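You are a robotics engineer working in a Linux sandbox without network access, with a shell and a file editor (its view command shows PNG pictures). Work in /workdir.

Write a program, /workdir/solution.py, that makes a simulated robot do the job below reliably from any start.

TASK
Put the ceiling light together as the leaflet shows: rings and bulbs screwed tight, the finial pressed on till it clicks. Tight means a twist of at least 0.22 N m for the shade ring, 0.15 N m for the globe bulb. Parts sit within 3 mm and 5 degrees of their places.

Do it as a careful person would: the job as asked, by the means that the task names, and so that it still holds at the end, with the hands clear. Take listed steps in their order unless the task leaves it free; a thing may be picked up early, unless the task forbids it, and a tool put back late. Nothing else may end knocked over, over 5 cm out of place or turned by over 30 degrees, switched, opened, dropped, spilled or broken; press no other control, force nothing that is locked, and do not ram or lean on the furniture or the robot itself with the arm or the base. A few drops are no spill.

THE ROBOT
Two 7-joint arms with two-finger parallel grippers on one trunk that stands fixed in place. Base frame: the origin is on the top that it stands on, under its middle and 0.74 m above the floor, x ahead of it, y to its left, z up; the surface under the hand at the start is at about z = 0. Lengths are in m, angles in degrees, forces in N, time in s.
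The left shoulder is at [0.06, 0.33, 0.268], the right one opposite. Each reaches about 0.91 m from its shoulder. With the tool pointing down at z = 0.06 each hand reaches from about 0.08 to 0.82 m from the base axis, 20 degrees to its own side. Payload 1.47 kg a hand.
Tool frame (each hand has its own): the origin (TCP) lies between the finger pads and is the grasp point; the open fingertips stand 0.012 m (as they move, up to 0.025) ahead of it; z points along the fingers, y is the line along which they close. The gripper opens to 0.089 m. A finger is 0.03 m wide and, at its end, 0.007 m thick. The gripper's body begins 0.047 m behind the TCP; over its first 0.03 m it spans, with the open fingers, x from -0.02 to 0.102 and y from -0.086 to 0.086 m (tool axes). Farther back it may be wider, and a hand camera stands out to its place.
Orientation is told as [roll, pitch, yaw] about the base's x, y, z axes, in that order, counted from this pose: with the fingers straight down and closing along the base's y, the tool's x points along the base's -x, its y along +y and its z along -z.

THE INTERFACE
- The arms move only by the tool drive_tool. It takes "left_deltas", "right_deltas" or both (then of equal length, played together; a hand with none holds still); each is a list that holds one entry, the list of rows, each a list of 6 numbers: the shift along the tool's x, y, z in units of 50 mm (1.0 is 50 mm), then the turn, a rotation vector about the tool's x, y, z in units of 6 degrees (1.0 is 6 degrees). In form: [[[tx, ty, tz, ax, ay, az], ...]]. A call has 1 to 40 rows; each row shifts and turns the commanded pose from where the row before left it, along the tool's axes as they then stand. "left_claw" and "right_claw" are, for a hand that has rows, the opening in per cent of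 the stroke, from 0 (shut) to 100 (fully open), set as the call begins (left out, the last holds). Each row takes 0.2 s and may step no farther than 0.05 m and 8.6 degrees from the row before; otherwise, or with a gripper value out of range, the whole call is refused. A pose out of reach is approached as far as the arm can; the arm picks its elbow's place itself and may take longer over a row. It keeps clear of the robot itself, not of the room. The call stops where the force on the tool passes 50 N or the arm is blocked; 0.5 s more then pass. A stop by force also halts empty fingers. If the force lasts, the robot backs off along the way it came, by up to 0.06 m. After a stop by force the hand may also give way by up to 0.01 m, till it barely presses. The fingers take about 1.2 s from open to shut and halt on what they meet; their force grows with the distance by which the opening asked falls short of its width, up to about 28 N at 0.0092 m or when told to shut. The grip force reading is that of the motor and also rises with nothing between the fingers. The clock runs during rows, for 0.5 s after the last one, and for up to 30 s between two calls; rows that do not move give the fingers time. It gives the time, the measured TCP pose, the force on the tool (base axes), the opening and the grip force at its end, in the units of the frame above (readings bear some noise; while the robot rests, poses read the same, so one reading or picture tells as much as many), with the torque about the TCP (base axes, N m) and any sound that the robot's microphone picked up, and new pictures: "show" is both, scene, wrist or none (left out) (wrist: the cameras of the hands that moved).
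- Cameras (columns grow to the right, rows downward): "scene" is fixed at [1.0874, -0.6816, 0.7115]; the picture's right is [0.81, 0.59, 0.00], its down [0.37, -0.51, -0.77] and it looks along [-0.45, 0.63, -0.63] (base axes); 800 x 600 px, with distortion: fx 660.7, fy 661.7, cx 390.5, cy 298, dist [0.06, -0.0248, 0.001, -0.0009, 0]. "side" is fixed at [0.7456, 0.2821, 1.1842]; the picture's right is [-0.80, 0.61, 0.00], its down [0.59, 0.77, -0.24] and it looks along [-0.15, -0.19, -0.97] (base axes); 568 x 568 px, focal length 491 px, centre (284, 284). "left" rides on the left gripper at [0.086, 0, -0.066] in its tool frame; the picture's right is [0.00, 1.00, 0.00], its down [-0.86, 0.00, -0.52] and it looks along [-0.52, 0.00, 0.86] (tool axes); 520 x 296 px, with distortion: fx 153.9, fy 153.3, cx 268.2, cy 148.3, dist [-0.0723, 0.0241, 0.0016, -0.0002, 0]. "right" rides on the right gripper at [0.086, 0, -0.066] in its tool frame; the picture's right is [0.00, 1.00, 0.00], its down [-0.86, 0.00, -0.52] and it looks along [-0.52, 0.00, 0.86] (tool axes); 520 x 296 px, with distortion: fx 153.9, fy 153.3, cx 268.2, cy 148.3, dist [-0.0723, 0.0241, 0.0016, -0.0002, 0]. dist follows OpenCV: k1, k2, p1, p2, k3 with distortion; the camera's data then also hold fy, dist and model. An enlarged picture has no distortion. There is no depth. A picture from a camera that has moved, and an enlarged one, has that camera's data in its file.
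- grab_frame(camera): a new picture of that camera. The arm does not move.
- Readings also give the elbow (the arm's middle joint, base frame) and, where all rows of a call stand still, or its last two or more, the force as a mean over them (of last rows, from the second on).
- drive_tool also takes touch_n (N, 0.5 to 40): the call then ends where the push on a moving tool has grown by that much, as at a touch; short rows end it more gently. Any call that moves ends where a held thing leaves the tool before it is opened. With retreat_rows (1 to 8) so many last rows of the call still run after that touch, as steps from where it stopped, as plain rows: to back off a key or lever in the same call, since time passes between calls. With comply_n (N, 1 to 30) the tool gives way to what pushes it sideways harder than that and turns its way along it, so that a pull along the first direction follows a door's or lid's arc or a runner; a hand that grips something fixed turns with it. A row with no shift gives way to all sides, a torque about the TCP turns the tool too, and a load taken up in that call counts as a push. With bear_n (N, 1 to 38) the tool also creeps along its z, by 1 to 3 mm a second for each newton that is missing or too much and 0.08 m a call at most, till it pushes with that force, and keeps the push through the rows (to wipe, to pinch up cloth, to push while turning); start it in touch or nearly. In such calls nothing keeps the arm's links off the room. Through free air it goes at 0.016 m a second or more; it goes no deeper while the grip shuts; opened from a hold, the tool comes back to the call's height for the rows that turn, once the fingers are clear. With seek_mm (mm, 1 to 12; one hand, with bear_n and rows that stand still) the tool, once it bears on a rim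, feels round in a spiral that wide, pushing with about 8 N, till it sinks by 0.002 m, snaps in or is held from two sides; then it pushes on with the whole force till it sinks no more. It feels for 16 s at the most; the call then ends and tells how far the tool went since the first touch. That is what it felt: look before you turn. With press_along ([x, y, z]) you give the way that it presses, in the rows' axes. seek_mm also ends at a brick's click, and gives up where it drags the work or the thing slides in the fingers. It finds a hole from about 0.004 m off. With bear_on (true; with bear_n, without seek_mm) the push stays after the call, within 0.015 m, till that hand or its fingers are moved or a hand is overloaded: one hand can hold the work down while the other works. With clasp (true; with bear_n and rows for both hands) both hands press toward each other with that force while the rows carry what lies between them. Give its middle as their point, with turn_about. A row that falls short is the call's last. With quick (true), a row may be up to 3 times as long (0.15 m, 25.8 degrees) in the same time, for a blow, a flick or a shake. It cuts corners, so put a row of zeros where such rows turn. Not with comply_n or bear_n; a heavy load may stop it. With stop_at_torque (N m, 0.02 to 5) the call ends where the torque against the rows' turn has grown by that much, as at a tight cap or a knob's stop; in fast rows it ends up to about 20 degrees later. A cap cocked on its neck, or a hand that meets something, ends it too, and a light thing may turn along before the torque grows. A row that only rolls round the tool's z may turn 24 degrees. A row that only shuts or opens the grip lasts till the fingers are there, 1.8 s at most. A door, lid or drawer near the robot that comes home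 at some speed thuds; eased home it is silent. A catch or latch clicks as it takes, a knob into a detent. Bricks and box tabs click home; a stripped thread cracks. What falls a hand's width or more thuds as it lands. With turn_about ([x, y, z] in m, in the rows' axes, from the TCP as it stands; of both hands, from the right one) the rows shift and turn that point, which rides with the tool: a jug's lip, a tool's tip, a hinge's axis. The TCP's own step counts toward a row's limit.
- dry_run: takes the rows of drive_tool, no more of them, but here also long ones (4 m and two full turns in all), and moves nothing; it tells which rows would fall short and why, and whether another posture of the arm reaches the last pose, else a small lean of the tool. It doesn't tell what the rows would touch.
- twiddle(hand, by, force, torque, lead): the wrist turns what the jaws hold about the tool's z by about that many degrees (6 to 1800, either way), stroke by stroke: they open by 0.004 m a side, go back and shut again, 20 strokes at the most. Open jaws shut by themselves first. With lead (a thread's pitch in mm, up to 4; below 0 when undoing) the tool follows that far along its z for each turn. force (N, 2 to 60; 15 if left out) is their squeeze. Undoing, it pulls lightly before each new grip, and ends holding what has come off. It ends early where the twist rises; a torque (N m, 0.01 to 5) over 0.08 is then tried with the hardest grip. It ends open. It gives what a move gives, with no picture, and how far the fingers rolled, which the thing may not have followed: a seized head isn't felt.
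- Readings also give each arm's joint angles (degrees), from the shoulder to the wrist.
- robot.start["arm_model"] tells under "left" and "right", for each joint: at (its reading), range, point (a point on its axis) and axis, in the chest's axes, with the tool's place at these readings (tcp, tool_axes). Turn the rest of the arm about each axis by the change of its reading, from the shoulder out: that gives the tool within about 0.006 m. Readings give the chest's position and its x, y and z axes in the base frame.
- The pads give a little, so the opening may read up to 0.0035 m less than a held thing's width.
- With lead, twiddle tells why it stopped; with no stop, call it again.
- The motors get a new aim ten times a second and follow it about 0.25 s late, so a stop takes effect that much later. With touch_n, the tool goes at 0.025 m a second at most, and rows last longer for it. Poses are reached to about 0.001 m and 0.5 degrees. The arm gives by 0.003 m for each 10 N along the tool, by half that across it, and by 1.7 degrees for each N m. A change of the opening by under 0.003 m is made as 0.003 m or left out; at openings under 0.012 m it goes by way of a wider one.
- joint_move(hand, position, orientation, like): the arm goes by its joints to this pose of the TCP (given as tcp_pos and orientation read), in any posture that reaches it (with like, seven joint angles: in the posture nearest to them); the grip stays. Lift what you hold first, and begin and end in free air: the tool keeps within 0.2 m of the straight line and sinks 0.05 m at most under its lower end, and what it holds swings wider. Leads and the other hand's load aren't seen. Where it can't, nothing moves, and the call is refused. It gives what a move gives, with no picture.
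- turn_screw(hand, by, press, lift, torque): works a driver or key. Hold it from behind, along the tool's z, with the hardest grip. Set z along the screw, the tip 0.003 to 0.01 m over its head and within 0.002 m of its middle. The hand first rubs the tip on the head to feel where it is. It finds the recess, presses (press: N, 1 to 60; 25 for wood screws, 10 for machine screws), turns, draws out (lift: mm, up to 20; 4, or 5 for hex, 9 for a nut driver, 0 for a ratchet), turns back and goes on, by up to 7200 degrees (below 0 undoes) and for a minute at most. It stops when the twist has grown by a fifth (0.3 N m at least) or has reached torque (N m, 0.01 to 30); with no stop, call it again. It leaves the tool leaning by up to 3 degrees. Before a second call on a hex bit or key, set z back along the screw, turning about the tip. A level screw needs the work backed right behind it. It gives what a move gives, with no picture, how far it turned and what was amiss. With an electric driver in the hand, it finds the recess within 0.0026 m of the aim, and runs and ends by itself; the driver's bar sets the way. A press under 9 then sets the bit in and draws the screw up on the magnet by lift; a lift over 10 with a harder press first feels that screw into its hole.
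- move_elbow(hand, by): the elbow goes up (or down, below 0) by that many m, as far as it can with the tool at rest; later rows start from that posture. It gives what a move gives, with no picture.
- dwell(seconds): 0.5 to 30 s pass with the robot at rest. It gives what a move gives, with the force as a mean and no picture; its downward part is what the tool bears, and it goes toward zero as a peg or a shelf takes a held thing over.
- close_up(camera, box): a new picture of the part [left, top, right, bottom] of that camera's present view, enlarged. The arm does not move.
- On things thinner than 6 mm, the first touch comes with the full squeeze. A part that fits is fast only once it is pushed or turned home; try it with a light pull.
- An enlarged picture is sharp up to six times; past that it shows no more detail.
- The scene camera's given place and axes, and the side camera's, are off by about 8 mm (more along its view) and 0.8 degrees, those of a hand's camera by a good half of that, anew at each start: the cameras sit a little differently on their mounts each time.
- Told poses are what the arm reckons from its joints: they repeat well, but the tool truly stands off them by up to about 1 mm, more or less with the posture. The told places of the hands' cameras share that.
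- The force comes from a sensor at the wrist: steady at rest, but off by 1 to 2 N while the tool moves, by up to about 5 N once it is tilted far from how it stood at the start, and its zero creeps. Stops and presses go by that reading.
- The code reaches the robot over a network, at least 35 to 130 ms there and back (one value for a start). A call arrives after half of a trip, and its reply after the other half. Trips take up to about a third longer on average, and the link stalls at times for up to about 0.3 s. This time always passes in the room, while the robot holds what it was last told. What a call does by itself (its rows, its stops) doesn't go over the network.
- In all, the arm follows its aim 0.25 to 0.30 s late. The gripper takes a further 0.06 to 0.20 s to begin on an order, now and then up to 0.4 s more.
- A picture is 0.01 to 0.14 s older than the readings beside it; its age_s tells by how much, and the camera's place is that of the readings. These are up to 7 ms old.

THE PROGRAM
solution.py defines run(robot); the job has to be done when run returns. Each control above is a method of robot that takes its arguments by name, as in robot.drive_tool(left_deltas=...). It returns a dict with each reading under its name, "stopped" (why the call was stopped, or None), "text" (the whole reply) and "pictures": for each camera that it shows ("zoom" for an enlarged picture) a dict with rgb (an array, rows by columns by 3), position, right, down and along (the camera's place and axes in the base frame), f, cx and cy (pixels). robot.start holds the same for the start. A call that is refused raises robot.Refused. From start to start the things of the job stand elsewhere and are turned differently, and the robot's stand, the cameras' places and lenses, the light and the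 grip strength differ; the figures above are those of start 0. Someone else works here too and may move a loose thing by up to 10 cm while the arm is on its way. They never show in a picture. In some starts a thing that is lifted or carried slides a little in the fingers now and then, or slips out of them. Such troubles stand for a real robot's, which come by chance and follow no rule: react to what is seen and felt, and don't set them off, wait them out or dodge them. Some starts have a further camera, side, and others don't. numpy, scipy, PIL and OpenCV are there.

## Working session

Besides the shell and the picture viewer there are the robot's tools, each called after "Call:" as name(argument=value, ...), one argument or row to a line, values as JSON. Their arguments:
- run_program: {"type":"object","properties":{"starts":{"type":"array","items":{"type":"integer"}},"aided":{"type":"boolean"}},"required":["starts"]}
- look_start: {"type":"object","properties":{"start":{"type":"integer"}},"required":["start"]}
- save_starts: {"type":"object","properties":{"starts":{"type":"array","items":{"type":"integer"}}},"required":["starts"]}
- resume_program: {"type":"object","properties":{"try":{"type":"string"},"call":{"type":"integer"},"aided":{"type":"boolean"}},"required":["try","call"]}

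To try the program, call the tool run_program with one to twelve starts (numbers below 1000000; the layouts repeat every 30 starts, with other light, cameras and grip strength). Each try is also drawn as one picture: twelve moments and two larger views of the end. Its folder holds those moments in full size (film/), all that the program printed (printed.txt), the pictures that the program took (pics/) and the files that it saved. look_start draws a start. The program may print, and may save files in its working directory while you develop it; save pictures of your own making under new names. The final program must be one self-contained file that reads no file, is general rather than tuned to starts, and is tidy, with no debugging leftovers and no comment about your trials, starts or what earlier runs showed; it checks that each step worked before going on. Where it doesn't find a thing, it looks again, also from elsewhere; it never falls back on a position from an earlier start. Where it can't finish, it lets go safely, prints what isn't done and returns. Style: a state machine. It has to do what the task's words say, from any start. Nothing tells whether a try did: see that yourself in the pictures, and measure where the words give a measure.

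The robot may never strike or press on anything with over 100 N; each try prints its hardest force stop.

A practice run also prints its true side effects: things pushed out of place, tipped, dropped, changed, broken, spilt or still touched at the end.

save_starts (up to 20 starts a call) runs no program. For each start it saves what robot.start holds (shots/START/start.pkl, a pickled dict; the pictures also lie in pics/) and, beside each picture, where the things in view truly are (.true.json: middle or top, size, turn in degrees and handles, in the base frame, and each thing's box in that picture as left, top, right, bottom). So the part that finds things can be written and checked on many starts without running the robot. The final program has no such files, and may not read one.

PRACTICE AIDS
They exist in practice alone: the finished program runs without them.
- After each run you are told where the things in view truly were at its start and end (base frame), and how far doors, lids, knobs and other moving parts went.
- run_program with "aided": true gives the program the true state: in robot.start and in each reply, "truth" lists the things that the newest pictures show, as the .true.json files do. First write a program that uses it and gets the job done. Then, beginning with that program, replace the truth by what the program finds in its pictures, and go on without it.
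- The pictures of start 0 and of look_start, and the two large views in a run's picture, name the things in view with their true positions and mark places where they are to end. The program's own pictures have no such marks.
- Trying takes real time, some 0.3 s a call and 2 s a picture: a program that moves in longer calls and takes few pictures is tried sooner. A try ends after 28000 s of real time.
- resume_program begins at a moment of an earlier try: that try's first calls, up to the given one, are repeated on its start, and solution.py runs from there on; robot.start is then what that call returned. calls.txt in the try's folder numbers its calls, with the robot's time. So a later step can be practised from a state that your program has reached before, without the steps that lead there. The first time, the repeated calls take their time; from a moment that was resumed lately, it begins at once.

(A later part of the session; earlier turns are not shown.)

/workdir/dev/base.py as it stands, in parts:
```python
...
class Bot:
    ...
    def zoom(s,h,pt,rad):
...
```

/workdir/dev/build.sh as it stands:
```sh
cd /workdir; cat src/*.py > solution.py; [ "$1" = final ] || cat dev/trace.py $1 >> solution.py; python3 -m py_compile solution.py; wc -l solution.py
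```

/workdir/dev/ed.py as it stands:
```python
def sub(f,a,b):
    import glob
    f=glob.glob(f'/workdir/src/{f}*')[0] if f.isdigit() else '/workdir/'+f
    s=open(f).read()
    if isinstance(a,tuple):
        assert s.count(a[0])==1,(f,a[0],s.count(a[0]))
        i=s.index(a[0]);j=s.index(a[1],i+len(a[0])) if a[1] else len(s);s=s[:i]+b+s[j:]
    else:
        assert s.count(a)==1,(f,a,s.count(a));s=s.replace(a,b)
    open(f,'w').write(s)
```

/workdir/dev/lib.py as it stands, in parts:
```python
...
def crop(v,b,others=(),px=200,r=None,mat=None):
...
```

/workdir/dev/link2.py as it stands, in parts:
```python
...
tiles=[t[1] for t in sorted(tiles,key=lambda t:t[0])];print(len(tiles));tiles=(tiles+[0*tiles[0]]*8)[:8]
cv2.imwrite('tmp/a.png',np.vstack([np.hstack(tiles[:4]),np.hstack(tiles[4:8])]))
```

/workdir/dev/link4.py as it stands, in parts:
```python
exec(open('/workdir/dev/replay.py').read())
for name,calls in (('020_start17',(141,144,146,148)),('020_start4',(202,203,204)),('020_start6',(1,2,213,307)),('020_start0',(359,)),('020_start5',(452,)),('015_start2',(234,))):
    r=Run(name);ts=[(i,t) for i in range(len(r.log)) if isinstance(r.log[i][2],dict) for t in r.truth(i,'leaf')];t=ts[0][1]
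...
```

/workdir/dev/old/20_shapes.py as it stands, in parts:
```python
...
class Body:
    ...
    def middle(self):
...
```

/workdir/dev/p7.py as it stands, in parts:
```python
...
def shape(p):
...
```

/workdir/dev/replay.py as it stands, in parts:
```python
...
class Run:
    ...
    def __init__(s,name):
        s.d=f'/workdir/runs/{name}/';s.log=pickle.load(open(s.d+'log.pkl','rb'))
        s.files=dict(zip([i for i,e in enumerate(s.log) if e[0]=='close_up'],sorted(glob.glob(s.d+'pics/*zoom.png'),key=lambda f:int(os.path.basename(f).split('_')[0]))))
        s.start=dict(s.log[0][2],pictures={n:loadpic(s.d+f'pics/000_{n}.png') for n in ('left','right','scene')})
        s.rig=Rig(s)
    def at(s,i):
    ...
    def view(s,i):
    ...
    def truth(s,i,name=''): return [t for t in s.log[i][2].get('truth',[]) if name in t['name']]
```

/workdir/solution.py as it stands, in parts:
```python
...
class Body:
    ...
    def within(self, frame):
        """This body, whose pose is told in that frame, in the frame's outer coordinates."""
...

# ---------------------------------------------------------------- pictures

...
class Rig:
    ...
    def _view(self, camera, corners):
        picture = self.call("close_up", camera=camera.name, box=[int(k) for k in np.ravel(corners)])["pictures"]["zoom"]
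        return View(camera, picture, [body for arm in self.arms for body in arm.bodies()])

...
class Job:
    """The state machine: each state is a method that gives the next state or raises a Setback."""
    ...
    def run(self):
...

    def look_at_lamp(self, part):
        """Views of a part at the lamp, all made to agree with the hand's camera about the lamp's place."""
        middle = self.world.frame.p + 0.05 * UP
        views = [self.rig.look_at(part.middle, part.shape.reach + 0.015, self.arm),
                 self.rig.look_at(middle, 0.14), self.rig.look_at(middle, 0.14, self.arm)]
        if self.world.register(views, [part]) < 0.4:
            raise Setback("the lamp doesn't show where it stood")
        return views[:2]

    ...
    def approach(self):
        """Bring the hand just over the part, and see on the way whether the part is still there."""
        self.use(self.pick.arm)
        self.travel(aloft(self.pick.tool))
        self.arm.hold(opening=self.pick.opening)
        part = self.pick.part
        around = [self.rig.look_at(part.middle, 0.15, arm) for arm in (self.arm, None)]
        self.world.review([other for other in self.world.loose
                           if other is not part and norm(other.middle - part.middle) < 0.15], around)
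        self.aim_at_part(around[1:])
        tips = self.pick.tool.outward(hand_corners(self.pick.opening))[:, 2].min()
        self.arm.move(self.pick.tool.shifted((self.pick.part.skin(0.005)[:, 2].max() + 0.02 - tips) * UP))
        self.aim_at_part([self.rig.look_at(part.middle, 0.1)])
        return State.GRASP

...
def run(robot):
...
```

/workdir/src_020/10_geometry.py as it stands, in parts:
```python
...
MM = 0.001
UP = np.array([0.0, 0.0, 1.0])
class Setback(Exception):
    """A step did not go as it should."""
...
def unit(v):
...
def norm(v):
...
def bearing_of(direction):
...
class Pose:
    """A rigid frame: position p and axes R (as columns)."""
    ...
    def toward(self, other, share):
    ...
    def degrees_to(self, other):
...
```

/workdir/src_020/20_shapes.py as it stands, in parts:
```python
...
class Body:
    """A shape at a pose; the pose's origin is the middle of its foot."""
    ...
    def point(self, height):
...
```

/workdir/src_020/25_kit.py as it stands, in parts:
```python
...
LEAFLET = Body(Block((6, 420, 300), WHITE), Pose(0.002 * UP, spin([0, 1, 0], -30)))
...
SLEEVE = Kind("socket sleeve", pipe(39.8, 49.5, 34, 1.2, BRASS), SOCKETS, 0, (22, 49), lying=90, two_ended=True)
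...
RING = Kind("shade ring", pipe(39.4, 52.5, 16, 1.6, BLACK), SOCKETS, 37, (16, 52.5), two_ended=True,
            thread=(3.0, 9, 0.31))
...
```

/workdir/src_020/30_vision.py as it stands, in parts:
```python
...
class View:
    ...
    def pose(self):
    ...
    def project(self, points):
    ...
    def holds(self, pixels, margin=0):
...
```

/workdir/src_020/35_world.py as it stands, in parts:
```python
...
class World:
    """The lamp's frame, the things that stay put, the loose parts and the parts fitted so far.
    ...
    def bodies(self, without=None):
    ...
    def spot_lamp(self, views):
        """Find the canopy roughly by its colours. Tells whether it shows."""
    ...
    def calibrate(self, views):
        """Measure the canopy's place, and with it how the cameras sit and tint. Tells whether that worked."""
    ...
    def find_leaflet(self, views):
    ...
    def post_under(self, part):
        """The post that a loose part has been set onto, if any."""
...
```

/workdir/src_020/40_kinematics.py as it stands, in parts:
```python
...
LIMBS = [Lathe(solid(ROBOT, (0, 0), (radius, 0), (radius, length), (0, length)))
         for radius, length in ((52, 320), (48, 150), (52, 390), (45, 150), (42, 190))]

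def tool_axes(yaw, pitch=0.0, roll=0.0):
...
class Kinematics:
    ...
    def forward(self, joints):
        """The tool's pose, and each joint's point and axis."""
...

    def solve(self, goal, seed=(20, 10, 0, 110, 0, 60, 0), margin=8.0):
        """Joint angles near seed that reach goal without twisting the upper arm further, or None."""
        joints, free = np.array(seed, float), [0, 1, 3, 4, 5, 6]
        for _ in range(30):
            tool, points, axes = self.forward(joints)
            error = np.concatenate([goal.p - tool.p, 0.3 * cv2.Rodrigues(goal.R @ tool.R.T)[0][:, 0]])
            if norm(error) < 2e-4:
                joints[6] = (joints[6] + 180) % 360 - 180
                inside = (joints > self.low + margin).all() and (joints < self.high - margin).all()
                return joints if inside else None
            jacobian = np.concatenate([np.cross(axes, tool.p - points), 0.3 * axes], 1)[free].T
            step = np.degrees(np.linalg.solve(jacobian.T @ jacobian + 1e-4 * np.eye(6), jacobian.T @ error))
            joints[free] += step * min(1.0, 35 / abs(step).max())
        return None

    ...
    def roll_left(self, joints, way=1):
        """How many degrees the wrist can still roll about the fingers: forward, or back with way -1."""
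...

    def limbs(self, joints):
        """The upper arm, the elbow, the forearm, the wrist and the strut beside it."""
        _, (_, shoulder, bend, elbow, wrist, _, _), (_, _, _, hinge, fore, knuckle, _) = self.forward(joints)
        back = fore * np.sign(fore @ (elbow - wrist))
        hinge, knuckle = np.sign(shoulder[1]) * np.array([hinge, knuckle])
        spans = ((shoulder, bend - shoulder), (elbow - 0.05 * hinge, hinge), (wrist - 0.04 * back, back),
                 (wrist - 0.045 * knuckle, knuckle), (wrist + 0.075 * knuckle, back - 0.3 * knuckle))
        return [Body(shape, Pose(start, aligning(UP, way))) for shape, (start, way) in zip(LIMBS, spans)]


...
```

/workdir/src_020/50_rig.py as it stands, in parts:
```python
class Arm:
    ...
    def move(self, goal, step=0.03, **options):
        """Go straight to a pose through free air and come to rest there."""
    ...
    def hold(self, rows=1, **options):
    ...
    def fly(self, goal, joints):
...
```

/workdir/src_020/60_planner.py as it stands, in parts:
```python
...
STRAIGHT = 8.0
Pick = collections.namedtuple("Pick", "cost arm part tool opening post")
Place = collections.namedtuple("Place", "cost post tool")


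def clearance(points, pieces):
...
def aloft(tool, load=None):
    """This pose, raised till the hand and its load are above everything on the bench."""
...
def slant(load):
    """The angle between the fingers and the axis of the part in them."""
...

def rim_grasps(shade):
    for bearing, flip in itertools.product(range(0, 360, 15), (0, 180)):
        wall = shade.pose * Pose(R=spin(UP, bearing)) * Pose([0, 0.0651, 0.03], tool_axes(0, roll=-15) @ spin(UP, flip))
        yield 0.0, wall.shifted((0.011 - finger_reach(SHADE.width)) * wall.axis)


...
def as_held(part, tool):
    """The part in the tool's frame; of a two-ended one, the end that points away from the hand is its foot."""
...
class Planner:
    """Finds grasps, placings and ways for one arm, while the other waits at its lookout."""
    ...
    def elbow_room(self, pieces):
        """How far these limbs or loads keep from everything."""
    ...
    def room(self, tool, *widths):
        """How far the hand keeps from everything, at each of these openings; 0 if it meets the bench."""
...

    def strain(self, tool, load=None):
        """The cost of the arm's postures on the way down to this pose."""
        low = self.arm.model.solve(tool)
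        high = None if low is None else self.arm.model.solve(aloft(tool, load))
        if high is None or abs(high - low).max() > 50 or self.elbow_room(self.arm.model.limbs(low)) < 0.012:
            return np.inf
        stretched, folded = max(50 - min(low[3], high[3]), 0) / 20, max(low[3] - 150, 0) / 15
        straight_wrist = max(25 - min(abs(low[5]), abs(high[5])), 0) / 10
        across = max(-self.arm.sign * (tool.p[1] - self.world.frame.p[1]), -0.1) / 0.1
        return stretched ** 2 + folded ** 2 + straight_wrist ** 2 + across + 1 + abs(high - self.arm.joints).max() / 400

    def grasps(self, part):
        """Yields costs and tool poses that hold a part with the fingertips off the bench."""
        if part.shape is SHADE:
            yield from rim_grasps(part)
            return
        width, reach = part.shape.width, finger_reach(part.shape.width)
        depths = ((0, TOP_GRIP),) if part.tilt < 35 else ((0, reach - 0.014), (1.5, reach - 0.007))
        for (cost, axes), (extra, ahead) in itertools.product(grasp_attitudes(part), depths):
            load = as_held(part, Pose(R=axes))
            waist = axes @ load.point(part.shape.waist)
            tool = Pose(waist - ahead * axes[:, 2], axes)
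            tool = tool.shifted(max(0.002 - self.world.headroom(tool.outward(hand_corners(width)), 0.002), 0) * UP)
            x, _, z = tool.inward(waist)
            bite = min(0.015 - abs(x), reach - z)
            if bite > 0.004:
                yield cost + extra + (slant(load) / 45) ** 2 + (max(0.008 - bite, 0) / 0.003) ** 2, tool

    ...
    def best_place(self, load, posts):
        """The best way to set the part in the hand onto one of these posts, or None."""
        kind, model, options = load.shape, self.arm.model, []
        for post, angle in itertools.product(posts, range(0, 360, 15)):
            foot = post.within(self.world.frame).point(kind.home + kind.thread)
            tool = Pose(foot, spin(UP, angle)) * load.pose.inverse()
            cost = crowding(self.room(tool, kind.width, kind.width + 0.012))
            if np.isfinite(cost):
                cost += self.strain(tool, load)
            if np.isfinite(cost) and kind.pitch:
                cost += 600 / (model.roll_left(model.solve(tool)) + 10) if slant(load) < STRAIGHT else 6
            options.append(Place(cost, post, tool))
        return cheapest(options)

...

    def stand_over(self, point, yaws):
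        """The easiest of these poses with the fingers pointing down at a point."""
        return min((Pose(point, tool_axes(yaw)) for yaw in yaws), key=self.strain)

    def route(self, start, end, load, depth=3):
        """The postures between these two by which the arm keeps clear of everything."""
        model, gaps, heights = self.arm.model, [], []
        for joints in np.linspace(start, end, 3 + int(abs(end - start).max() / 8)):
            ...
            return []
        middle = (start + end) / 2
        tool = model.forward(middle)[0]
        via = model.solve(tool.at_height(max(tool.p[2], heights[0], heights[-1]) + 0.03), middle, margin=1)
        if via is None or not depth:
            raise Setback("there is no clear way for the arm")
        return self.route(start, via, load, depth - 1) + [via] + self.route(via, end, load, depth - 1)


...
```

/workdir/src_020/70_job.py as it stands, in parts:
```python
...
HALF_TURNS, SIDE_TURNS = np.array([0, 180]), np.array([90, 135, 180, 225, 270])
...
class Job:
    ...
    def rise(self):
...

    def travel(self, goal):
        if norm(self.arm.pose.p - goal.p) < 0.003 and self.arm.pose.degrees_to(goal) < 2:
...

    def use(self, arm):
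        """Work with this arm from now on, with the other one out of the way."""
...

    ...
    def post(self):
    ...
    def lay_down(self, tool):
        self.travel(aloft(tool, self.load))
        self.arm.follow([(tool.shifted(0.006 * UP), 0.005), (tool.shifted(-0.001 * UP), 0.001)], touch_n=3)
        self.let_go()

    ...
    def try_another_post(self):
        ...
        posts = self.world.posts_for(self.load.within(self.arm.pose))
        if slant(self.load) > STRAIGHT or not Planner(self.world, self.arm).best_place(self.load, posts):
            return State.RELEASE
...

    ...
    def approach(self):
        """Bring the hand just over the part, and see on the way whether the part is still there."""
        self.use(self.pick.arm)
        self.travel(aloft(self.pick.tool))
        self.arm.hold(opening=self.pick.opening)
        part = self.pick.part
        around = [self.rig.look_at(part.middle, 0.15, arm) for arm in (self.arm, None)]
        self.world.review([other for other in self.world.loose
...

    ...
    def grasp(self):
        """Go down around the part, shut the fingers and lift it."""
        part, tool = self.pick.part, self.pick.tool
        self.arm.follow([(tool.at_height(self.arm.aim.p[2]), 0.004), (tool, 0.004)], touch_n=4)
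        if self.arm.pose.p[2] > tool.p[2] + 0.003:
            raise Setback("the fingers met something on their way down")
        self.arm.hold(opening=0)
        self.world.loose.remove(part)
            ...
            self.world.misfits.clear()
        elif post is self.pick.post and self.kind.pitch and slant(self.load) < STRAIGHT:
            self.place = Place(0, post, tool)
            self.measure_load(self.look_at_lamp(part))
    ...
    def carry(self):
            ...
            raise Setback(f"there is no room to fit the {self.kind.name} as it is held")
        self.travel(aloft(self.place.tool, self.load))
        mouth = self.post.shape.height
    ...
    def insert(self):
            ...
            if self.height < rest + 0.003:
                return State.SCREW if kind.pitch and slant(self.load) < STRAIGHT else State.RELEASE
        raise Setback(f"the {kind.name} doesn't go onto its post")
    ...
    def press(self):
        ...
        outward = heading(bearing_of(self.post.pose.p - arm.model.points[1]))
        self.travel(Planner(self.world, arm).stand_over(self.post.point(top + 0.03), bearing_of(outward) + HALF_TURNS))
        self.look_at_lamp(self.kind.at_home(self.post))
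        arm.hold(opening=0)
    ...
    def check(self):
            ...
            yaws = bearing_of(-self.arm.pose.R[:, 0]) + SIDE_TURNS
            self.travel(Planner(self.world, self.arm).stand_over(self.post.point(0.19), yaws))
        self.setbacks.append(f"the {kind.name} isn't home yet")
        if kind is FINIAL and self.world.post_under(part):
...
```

```bash
cd /workdir
python3 - <<'E'
exec(open('/workdir/dev/replay.py').read())
rows=[]
for d in sorted(glob.glob('runs/020_start*')):
    log=pickle.load(open(d+'/log.pkl','rb'));last={};prev=None
    for i,(n,k,r) in enumerate(log):
        if isinstance(r,str):
            h=k['hand'];key=(d,np.round(k['like'],-1).tolist())
            if key!=prev: print(d[9:],i,'REF from',np.round(cur[h+'_joint angles']),np.round(np.array(cur[h+'_tcp_pos'])*1000),'to',np.round(k['like']),np.round(np.array(k['position'])*1000),np.round(k['orientation']))
            prev=key;continue
        if 'left_tcp_pos' not in r: continue
        cur=r
        if n=='joint_move':
            h=k['hand'];q=np.array(r[h+'_joint angles'])
            if h in last: rows.append(last[h])
            last[h]=[d[14:],i,h[0],q,0*q,0*q,abs(q-k['like']).max(),False]
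        elif n=='drive_tool':
            h='left' if 'left_deltas' in k else 'right'
            dq=np.array(r[h+'_joint angles'])-last[h][3];last[h][4]=np.minimum(last[h][4],dq);last[h][5]=np.maximum(last[h][5],dq);last[h][7]|='stop_at_torque' in k
print('like error',np.percentile([r[6] for r in rows],[50,90,99,100]))
for scr in (False,True):
    R=[r for r in rows if r[7]==scr];print('screw',scr,len(R))
    for j in (0,2): print('  q',j+1,'min',np.percentile([r[4][j] for r in R],[0,1,10,50]),'max',np.percentile([r[5][j] for r in R],[50,90,99,100]))
    for r in sorted(R,key=lambda r:r[4][0])[:5]: print('    ',r[:3],np.round(r[3]),np.round(r[4][:3]),np.round(r[5][:3]))
for r in sorted(rows,key=lambda r:-r[6])[:5]: print('  like',r[:3],np.round(r[3]),r[6])
E
```

```text
start4 206 REF from [ -2.  64.  -7.  22.  -8. 120. -30.] [636. 422. 201.] to [  12.   46.    0.   65.   43.  101. -126.] [563.  44. 201.] [ 1. 54. 46.]
start4 209 REF from [ -2.  64.  -7.  22.  -8. 120. -30.] [636. 422. 201.] to [  14.   14.    0.  116.   67.   57. -119.] [549.  51. 203.] [-0. 53. 90.]
start4 227 REF from [ -2.  64.  -7.  22.  -8. 120. -30.] [636. 422. 201.] to [  15.   12.    0.  118.   68.   55. -122.] [548.  50. 203.] [-6. 53. 86.]
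start5 505 REF from [ 23.  14.  -2. 143.  39. -40. -16.] [611. 265. 196.] to [ 23.  -5.  -1. 134.  14.  13.  41.] [577. 129. 262.] [  34.   19. -142.]
start8 641 REF from [ 28.  -2. -26. 166. -22. -44.   6.] [506. 228. 197.] to [ 17.   3. -13. 116.   1.  37.  74.] [632. 283. 260.] [  23.    6. -109.]
start8 665 REF from [ 20.   1.  -4. 126.   5.  19. 106.] [617. 172. 255.] to [ 28.  17.   0. 145.  14. -53.  31.] [588. 113. 225.] [  60.   50. -130.]
start8 668 REF from [ 20.   1.  -4. 126.   5.  19. 107.] [617. 172. 255.] to [ 29.  17.   0. 145.  15. -53.  30.] [588. 112. 226.] [  59.   51. -131.]
like error [  1.6    6.18  15.66 171.12]
screw False 441
  q 1 min [-20.2   -7.38  -1.7   -0.1 ] max [  0.     1.1    5.26 134.  ]
  q 3 min [-131.9   -5.5   -1.6    0. ] max [ 0.1   2.1   6.78 26.3 ]
     ['8', 680, 'l'] [ 13. -14.  -0. 150.   3.  14.  -4.] [-20.  -0. -11.] [10. 31. 26.]
     ['7', 582, 'l'] [ 28. -31.   1. 158. -44.  41. -61.] [-12.  -1.   0.] [ 0. 30.  6.]
     ['8', 605, 'l'] [ 13. -15.   0. 150.  -6.  16. 152.] [ -12.    0. -132.] [134.  43.   6.]
     ['8', 440, 'l'] [ 31. -30.   2. 155. -36.  50.  94.] [-11.  -0.   0.] [ 0. 29.  5.]
     ['6', 548, 'l'] [ 32. -28.   2. 156. -52.  48. 103.] [-8.  0.  0.] [ 0. 31.  3.]
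screw True 54
  q 1 min [-46.5  -46.13 -42.35 -33.7 ] max [ 7.65 17.61 36.04 37.1 ]
  q 3 min [-41.5  -39.91 -22.27  -9.7 ] max [45.45 52.17 54.78 55.2 ]
     ['9', 343, 'l'] [ 44.  13.  -2. 106.   1.  61. 161.] [-46.   0.  -1.] [ 1. 16. 51.]
     ['1', 311, 'l'] [ 41.  12.   1. 107.  -0.  60. 162.] [-46.   0.  -3.] [ 3. 18. 51.]
     ['5', 302, 'l'] [ 34.   7.   4. 114.  -0.  59. 157.] [-44.   0.  -3.] [ 2. 16. 46.]
     ['17', 268, 'l'] [ 24.  22.  -3.  93.   2.  64. 156.] [-44.   0.  -8.] [ 7. 19. 54.]
     ['8', 303, 'l'] [ 24.  22.  -3.  93.   1.  64. 156.] [-43.   0.  -8.] [ 7. 18. 53.]
  like ['17', 148, 'l'] [-14.  55.  -2.  38.  27. 107.  54.] 171.12296533453193
  like ['8', 629, 'l'] [ 29.  -1. -27. 165. -22. -45.   6.] 27.296896992239326
  like ['8', 221, 'r'] [ 12.  23.   0.  81.   4.  84. 127.] 23.149051363746253
  like ['7', 1, 'l'] [ -3.  -3. -16. 108.  -1.  75.  72.] 15.848899233520893
  like ['14', 22, 'l'] [ -3.  -3. -16. 108.  -1.  74.  72.] 15.80031631625997
```

```bash
cd /workdir && python3 - <<'E'
import pickle,numpy as np
np.set_printoptions(suppress=True,linewidth=200)
def show(s,a,b):
    log=pickle.load(open(f'runs/020_start{s}/log.pkl','rb'))
    for i in range(a,b):
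        n,k,r=log[i]
        if n not in('drive_tool','joint_move') or isinstance(r,str): continue
        h=k.get('hand') or ('left' if 'left_deltas' in k else 'right')
        d=np.array(k[h+'_deltas'][0]) if n=='drive_tool' else np.zeros((0,6))
        if len(d) and not d.any(): continue
        print(i,h[0],len(d),np.round(d.sum(0)*[50,50,50,6,6,6])[[2,5]],'bear'*('bear_n' in k),np.round(r[h+'_joint angles']),r[h+'_elbow'][2])
    print()
show(9,343,368);show(7,620,640)
E
```

```text
343 l 0 [0. 0.]  [ 44.  13.  -2. 106.   1.  61. 161.] 0.542
344 l 3 [58. -0.]  [ 44.  17.  -2. 111.   1.  52. 161.] 0.534
348 l 4 [14.  0.]  [ 44.  18.  -2. 112.   1.  51. 161.] 0.531
349 l 17 [31.  0.]  [ 44.  20.  -2. 112.   1.  48. 161.] 0.527
350 l 39 [  0. 322.] bear [  -2.   28.   49.  112.  -27.   52. -142.] 0.51
352 l 2 [-1.  0.]  [  -2.   29.   48.  111.  -27.   52. -142.] 0.5079
353 l 14 [   0. -303.]  [ 43.  20.  -1. 112.   1.  48. 142.] 0.525
355 l 19 [  0. 303.] bear [  -1.   28.   47.  112.  -26.   51. -143.] 0.508
357 l 2 [-0.  0.]  [  -1.   28.   47.  112.  -26.   51. -142.] 0.5091
358 l 2 [-2.  0.]  [  -1.   28.   47.  112.  -27.   51. -142.] 0.5091
359 l 14 [   0. -303.]  [ 44.  20.  -3. 112.   1.  48. 142.] 0.5249
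361 l 19 [  0. 303.] bear [  -0.   28.   46.  112.  -26.   51. -143.] 0.5089
363 l 2 [-0. -0.]  [  -0.   29.   46.  112.  -26.   51. -143.] 0.5081
364 l 2 [-1. -0.]  [  -0.   28.   46.  112.  -26.   51. -143.] 0.5089
365 l 14 [   0. -304.]  [ 45.  20.  -3. 113.   2.  47. 142.] 0.524
367 l 19 [  0. 303.] bear [ 20.  22.  23. 112. -12.  48. -22.] 0.52

621 r 1 [-1.  0.]  [ 27.  29.   0.  92.   0.  59. 102.] 0.4991
622 r 7 [ 0. 59.] bear [ 36.  29. -10.  92.   6.  58. 158.] 0.498
624 r 2 [-3. -0.]  [ 36.  30. -10.  90.   6.  60. 158.] 0.495
625 r 14 [   0. -319.]  [  -6.   38.   45.   89.  -29.   65. -141.] 0.475
627 r 19 [  0. 301.] bear [ 35.  30.  -9.  90.   5.  60. 140.] 0.494
629 r 2 [-1. -0.]  [ 35.  30.  -9.  90.   5.  60. 140.] 0.4948
630 r 14 [   0. -302.]  [  -5.   37.   42.   90.  -26.   63. -142.] 0.4782
632 r 19 [  0. 303.] bear [ 37.  31. -12.  90.   7.  60. 141.] 0.4931
634 r 2 [0. 0.]  [ 37.  31. -12.  90.   7.  59. 141.] 0.4921
635 r 2 [-2.  0.]  [ 37.  31. -12.  90.   7.  60. 141.] 0.493
636 r 14 [   0. -302.]  [  -3.   36.   40.   90.  -25.   62. -142.] 0.48
638 r 19 [  0. 302.] bear [  4.  34.  30.  90. -18.  61. -91.] 0.487
639 r 2 [0. 1.]  [  4.  34.  30.  90. -18.  61. -91.] 0.487
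```

```bash
cd /workdir && python3 - <<'E'
exec(open('dev/ed.py').read())
sub('40','''for radius, length in ((52, 320), (48, 150), (52, 390), (45, 150), (42, 190))]''','''for radius, length in [(52, 320), (48, 150), (52, 390), (45, 150), (42, 190)] + 3 * [(55, 122)]]
ROLL_SHARE = 0.16''')
sub('40',('    def solve(self','        for _ in range(30)'),'''    def solve(self, goal, twist=0.0, seed=None, margin=8.0):
        """Joint angles that reach goal with this twist of the upper arm, or None."""
        joints = np.array((20 - twist, 10, twist, 110, 0, 60, 0) if seed is None else seed, float)
        free = [0, 1, 3, 4, 5, 6]
''')
sub('40',('    def limbs(self','        return [Body(shape'),'''    def rolled_twists(self, joints):
        """The twists of the upper arm, which takes a share of each roll, at both ends of the wrist's travel."""
        return [joints[2] + ROLL_SHARE * (joints[6] - end) for end in (self.low[6], self.high[6])]

    def limbs(self, joints):
        """The upper arm, the elbow, the forearm, the wrist, the strut beside it and the shoulder's inward bulge."""
        _, (_, shoulder, bend, elbow, wrist, _, _), (_, pivot, _, hinge, fore, knuckle, _) = self.forward(joints)
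        back = fore * np.sign(fore @ (elbow - wrist))
        pivot, hinge, knuckle = np.sign(shoulder[1]) * np.array([pivot, hinge, knuckle])
        spans = [(shoulder, bend - shoulder), (elbow - 0.05 * hinge, hinge), (wrist - 0.04 * back, back),
                 (wrist - 0.045 * knuckle, knuckle), (wrist + 0.075 * knuckle, back - 0.3 * knuckle)]
        spans += [(shoulder + along * unit(bend - shoulder), -pivot) for along in (0, 0.045, 0.09)]
''')
sub('60',('    def strain(self','    def grasps(self'),'''    def stance(self, high, low=None, rolling=False):
        """The best posture in which to come to a pose, go down to another and maybe roll the wrist there."""
        model, options = self.arm.model, [Stance(np.inf, None)]
        for twist in (0, -25, -50, -75, 25):
            postures = [model.solve(pose, twist) for pose in (high, low) if pose]
            if rolling and postures[-1] is not None:
                postures += [model.solve(low, rolled, margin=2) for rolled in model.rolled_twists(postures[-1])]
            if any(joints is None for joints in postures):
                if not twist and any(joints is None for joints in postures[:2]):
                    break
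                continue
            if np.ptp(postures[:2], axis=0).max() > 50:
                continue
            gap = min(self.elbow_room(model.limbs(joints)) for joints in postures)
            swing, _, _, elbow, _, wrist, _ = np.transpose(postures)
            stretched, folded, straight = (50 - min(elbow)) / 20, (max(elbow) - 150) / 15, (25 - min(wrist)) / 10
            # Till the leaflet has been found, the shoulder's bulge is best turned backward.
            tight = max((0.025 - gap) / 0.008, 0 if self.world.leaflet else (25 - min(swing)) / 8)
            cost = (np.maximum([stretched, folded, straight, tight], 0) ** 2).sum() + abs(twist) / 100
            options.append(Stance(cost if gap > 0.008 else np.inf, postures[0]))
            if tight <= 0:
                break
        return min(options, key=lambda option: option.cost)

    def strain(self, tool, load=None, rolling=False):
        """The cost of the arm's way to this pose from above."""
        cost, joints = self.stance(aloft(tool, load), tool, rolling)
        across = max(-self.arm.sign * (tool.p[1] - self.world.frame.p[1]), -0.1) / 0.1
        return cost + across + 1 + abs(joints - self.arm.joints).max() / 400 if np.isfinite(cost) else cost

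''')
sub('60','''Place = collections.namedtuple("Place", "cost post tool")
''','''Place = collections.namedtuple("Place", "cost post tool")
Stance = collections.namedtuple("Stance", "cost joints")
''')
sub('60','''def rim_grasps(''','''def can_screw(load):
    return bool(load.shape.pitch) and slant(load) < STRAIGHT


def rim_grasps(''')
sub('60','''                cost += self.strain(tool, load)
            if np.isfinite(cost) and kind.pitch:
                cost += 600 / (model.roll_left(model.solve(tool)) + 10) if slant(load) < STRAIGHT else 6''','''                cost += self.strain(tool, load, can_screw(load))
            if np.isfinite(cost) and kind.pitch:
                cost += 600 / (model.roll_left(model.solve(tool)) + 10) if can_screw(load) else 6''')
sub('60',('    def stand_over(','    def route('),'''    def stand_over(self, points, yaws):
        """The easiest of these poses with the fingers pointing down."""
        return min((Pose(point, tool_axes(yaw)) for point in points for yaw in yaws), key=self.strain)

''')
sub('60','''heights[-1]) + 0.03), middle, margin=1)''','''heights[-1]) + 0.03), seed=middle, margin=1)''')
sub('60','''        middle = (start + end) / 2
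        tool = model.forward(middle)[0]
''','''        middle = (start + end) / 2
        tool = model.forward(middle)[0]
        if self.elbow_room(model.limbs(middle)[-3:]) < 0.02:
            middle[:3] += [15, 0, -15]
''')
sub('70',('    def travel(self','    def use(self'),'''    def travel(self, goal, low=None, rolling=False):
        """Go to a pose in free air, in a posture that suits the work to be done below it."""
        if not low and norm(self.arm.pose.p - goal.p) < 0.003 and self.arm.pose.degrees_to(goal) < 2:
            return
        planner = Planner(self.world, self.arm)
        cost, joints = planner.stance(goal, low, rolling)
        if not np.isfinite(cost):
            raise Setback("a pose is out of reach")
        self.rise()
        try:
            for via in planner.route(self.arm.joints, joints, self.load):
                self.arm.fly(self.arm.model.forward(via)[0], via)
            self.arm.fly(goal, joints)
        except self.rig.robot.Refused:
            nearer = aloft(self.arm.aim.toward(goal, 0.3), self.load)
            if planner.room(nearer, self.arm.width) > 0.015 and np.isfinite(planner.stance(nearer).cost):
                self.arm.move(nearer)
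            raise

''')
sub('70','''        self.travel(aloft(tool, self.load))
''','''        self.travel(aloft(tool, self.load), tool)
''')
sub('70','''        self.use(self.pick.arm)
        self.travel(aloft(self.pick.tool))
        self.arm.hold(opening=self.pick.opening)
        part = self.pick.part
''','''        part, tool = self.pick.part, self.pick.tool
        self.use(self.pick.arm)
        self.travel(aloft(tool), tool, self.world.post_under(part) and can_screw(as_held(part, tool)))
        self.arm.hold(opening=self.pick.opening)
''')
sub('70','''self.kind.pitch and slant(self.load) < STRAIGHT:
            self.place''','''can_screw(self.load):
            self.place''')
sub('70','''self.travel(aloft(self.place.tool, self.load))''','''self.travel(aloft(self.place.tool, self.load), self.place.tool, can_screw(self.load))''')
sub('70','''State.SCREW if kind.pitch and slant(self.load) < STRAIGHT else''','''State.SCREW if can_screw(self.load) else''')
sub('70','''if slant(self.load) > STRAIGHT or not''','''if not can_screw(self.load) or not''')
sub('70','''        self.travel(Planner(self.world, arm).stand_over(self.post.point(top + 0.03), bearing_of(outward) + HALF_TURNS))
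''','''        yaws = bearing_of(outward) + HALF_TURNS
        self.travel(Planner(self.world, arm).stand_over([self.post.point(top + 0.03)], yaws))
''')
sub('70','''            self.travel(Planner(self.world, self.arm).stand_over(self.post.point(0.19), yaws))
''','''            stands = np.linspace(self.post.pose.p, self.world.frame.p + 0.02 * UP, 4)[:3] + 0.19 * UP
            self.travel(Planner(self.world, self.arm).stand_over(stands, yaws))
''')
E
grep -n "" runs/020_start14/printed.txt | sed -n '/#114\]/,$p' | cut -c1-190 | uniq -f2 | head -60; python3 - <<'E'
import pickle
print([[round(pickle.load(open(f'/workdir/shots/{n}/start.pkl','rb'))[h+'_joint angles'][0]) for h in('left','right')] for n in range(20)])
E
```

```text
[[61, 75], [48, 78], [48, 74], [61, 59], [-22, 81], [45, 76], [4, 57], [50, 83], [61, 64], [40, 94], [-37, 81], [38, 82], [61, 80], [52, 58], [39, 83], [40, 78], [61, 75], [61, 80], [61, 81], [63, 31]]
```

```bash
cd /workdir && grep -c "def stance" src/60_planner.py; awk '/PICK/{n++} n>=4' runs/020_start14/printed.txt | cut -c1-170 | head -52
```

```text
1
== PICK socket sleeve right [ 505.7 -184.7   29.5] tilt 1 cost 3.9 lean 0>0 yaw -120 open 0.069
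 [154s #104] approach
   follow at [ 505.6 -184.9   29.2] err [-0.4  0.1  0.2] tilt 0.6/0 sup 0.79
   follow None sup 0.06
   SETBACK approach the socket sleeve doesn't lie as it did
 [163s #112] recover
   found socket sleeve at [ 464.4 -254.4   29.5] err [-0.6  0.6  0.5] tilt 1.1/0 sup 0.45
 [168s #117] choose
== PICK socket sleeve right [ 464.4 -254.4   29.5] tilt 1 cost 4.0 lean 0>0 yaw -105 open 0.069
 [168s #117] approach
   follow at [ 464.5 -254.9   29.1] err [-0.5  0.1  0.1] tilt 0.3/0 sup 0.82
   follow at [ 464.1 -255.2   29. ] err [-0.9 -0.2  0. ] tilt 0.2/0 sup 0.76
 [177s #125] grasp
 [185s #128] carry
   load [ 3.  -0.8  9.2] slant 0.3 w 0.0493 at [ 463.2 -253.6  188.9] err [-0.8  0.4  1.9] tilt 0.1/0 sup 0.92
   register 0.76 yaw -0.1 at [549.   30.   68.6] err [-1.  -0.   0.6] tilt 0.0/0
   load [ 3.5 -0.8  9.6] slant 1.2 w 0.0493 at [596.1 111.9 129. ] err [-0.9  0.9  2. ] tilt 1.3/0 sup 0.83
 [191s #135] insert
     #135 {'touch_n': 4} z 0.0654 F [0.0, -0.1, 0.0] Tz 0.01 w 0.0493 ['stopped in row 21 (right hand): the force on the tool changed by as much as was asked; the command
   inserted 1.3 lean 1>69 yaw -105 post [47.  81.4]
 [196s #136] release
 [200s #138] check
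   register 0.80 yaw -0.1 at [549.3  29.7  68.5] err [-0.7 -0.3  0.5] tilt 0.0/0
   checked at [595.5 107.1  49.4] err [-1.5 -3.9  0.4] tilt 10.1/0 off [-0.9 -3.9 -0. ] sup 0.60 fastened False fitted 2
 [200s #141] choose
== PICK socket sleeve left [595.5 107.1  49.4] tilt 10 cost 4.1 lean 10>-110 yaw -105 open 0.069
 [200s #141] approach
   follow at [591.9 104.   49. ] err [-5.1 -7.   0. ] tilt 18.8/0 sup 0.40
   follow at [595.8 109.8  43.2] err [-1.2 -1.2 -5.8] tilt 11.3/0 sup 0.42
   SETBACK approach the socket sleeve doesn't lie as it did
 [212s #150] recover
 [216s #152] choose
== PICK socket sleeve left [595.8 109.8  43.2] tilt 11 cost 6.2 lean 11>63 yaw -120 open 0.069
 [216s #152] approach
   follow at [595.  106.9  46.4] err [-2.  -4.1 -2.6] tilt 9.8/0 sup 0.44
   follow at [590.4  99.   39.2] err [ -6.6 -12.   -9.8] tilt 6.7/0 sup 0.51
   SETBACK approach the socket sleeve doesn't lie as it did
 [221s #160] recover
 [226s #162] choose
   SETBACK choose no socket sleeve lies so that it can be taken
 [226s #162] recover
 [229s #163] choose
   SETBACK choose no socket sleeve lies so that it can be taken
 [229s #163] recover
 [233s #164] choose
   SETBACK choose no socket sleeve lies so that it can be taken
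 [233s #164] recover
 [236s #165] choose
   SETBACK choose no socket sleeve lies so that it can be taken
 [236s #165] recover
 [239s #166] choose
   SETBACK choose no socket sleeve lies so that it can be taken
```

```bash
cd /workdir && cat >> dev/replay.py <<'E'
    def world(s):
        "a calibrated world without parts"
        w=World();ids=[i for i in s.files if i<40];V=[s.view(i) for i in ids[2:5]];w.spot_lamp(V)
        near=[s.view(ids[i]) for i in (8,9,11,12)];w.calibrate(near+[s.view(ids[5])]);w.find_leaflet(V+near);return w
E
cat > tmp/v.py <<'E'
exec(open('/workdir/dev/replay.py').read())
rows=[]
def row(name,ids,kind,c,tilt=None):
    r=Run(name);w=r.world();b=Body(kind,Pose(np.array(c)*MM-kind.height/2*UP));ims=[]
    ids=[i for i in r.files if ids[0]<=i<=ids[1]]
    for i in ids:
        v=r.view(i)
        if v.holds(v.project(b.middle)): ims.append(crop(v,b,w.bodies(),200));cv2.putText(ims[-1],f'{name[9:]} #{i}',(2,12),0,.4,(0,255,255))
    rows.append(np.hstack((ims+[0*ims[0]]*6)[:6]))
row('020_start14',(138,149),SLEEVE,(597,111,49))
row('020_start7',(84,92),SLEEVE,(506,-185,29))
row('020_start4',(334,343),RING,(595,325,20))
row('020_start9',(321,329),RING,(595,275,20))
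cv2.imwrite('tmp/a.png',np.vstack(rows))
E
python3 tmp/v.py
```

```text
(no output)
```

View /workdir/tmp/a.png

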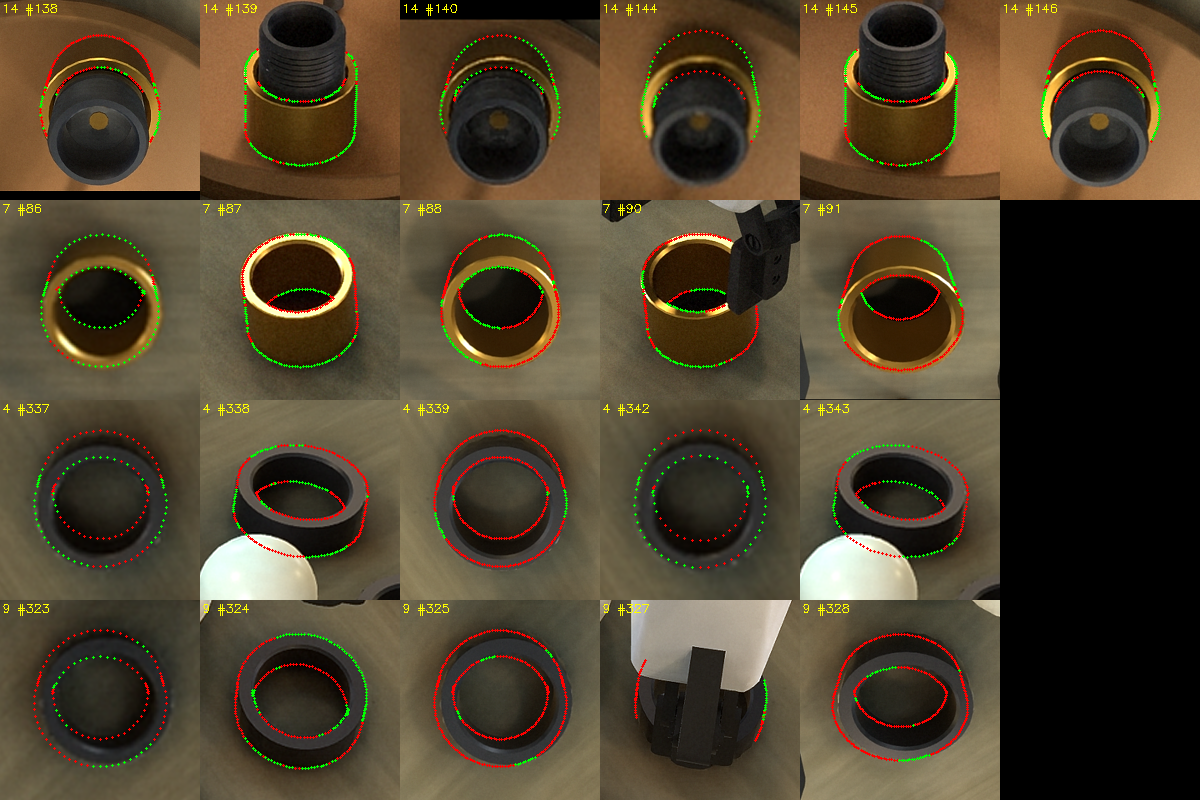

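```bash
cd /workdir && cat > dev/capture.py <<'E'


def capture(rec):
    """Note the inputs of every perception step, for the offline bench."""
    cases = rec.cases = []
    def slim(b): return (b.shape.name, b.pose.p, b.pose.R)
    def note(job, what, part, views):
        w = job.world
        cases.append(dict(what=what, part=slim(part), ids=[v.index for v in views], frame=(w.frame.p, w.frame.R), board=(w.board.p, w.board.R),
                          loose=[slim(b) for b in w.loose if b is not part], fitted=[(k.name, k.posts.index(p)) for k, p in w.fitted], fastened=job.fastened,
                          leaflet=[(b.pose.p, b.pose.R) for b in w.leaflet], cams={n: (c.mount_error.p, c.mount_error.R, c.gain) for n, c in job.rig.cameras.items()}))
    def patch(cls, name, g):
        f = getattr(cls, name); f = getattr(f, 'bare', f); h = g(f); h.bare = f; setattr(cls, name, h)
    recent = []
    def view(f):
        def g(s, *a):
            v = f(s, *a); v.index = len(rec.log) - 1; recent.append(v); del recent[:-4]; return v
        return g
    def aim(f):
        def g(j, further):
            n = type('V', (), dict(index=len(rec.log))); note(j, 'follow', j.pick.part, [n] + further); return f(j, further)
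        return g
    def lamp(f):
        def g(j, part):
            note(j, 'over' if j.load else 'check', part, [type('V', (), dict(index=len(rec.log) + k)) for k in range(3)]); return f(j, part)
        return g
    patch(Rig, '_view', view); patch(Job, 'aim_at_part', aim); patch(Job, 'look_at_lamp', lamp)
    rec.note = note
E
cat > dev/recapture.py <<'E'
import sys,pickle,glob,os,json
name=sys.argv[1];d=f'/workdir/runs/{name}/'
exec(open(d+'solution.py').read());exec(open('/workdir/dev/capture.py').read())
class Re:
    class Refused(Exception): pass
    def __init__(s):
        s.all=pickle.load(open(d+'log.pkl','rb'));s.log=[0]
        s.files=dict(zip([i for i,e in enumerate(s.all) if e[0]=='close_up'],sorted(glob.glob(d+'pics/*zoom.png'),key=lambda f:int(os.path.basename(f).split('_')[0]))))
        s.start=s.all[0][2]
        for n in ('left','right','scene'): s.start['pictures'][n]['rgb']=cv2.imread(d+f'pics/000_{n}.png')[:,:,::-1]
    def __getattr__(s,n):
        def call(**k):
            i=len(s.log);s.log.append(0);m,_,r=s.all[i];assert m==n,(i,m,n)
            if isinstance(r,str): raise s.Refused(r)
            if n=='close_up': r=dict(r,pictures=dict(zoom=dict(r['pictures']['zoom'],rgb=cv2.imread(s.files[i])[:,:,::-1])))
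            return r
        return call
r=Re();capture(r);f=Job.measure_load
def ml(j,views=None):
    if not views and j.arm.holds(j.kind): r.note(j,'load',j.load.within(j.arm.pose),[type('V',(),dict(index=len(r.log)))])
    return f(j,views)
Job.measure_load=ml
try: Job(r).run()
except Exception as e: print(name,'diverged',repr(e))
pickle.dump(r.cases,open(f'/workdir/tmp/cases_{name}.pkl','wb'));print(name,len(r.cases))
E
export OMP_NUM_THREADS=1
for s in 0 1 4 5 6 7 8 9 14 17; do echo 020_start$s; done | timeout 570 xargs -P2 -n1 python3 dev/recapture.py
```

```text
The light is put together.
020_start1 82
The light is put together.
020_start0 81
The light is put together.
020_start5 87
The light is put together.
020_start4 93
The light is put together.
020_start6 90
The light is put together.
020_start7 94
The light is put together.
020_start9 102
The light is put together.
020_start8 109
Not fitted: 1 x socket sleeve, 1 x stem tube, 1 x finial, 3 x enamel shade, 3 x shade ring, 3 x globe bulb. Last trouble: no socket sleeve lies so that it can be taken.
020_start14 26
```

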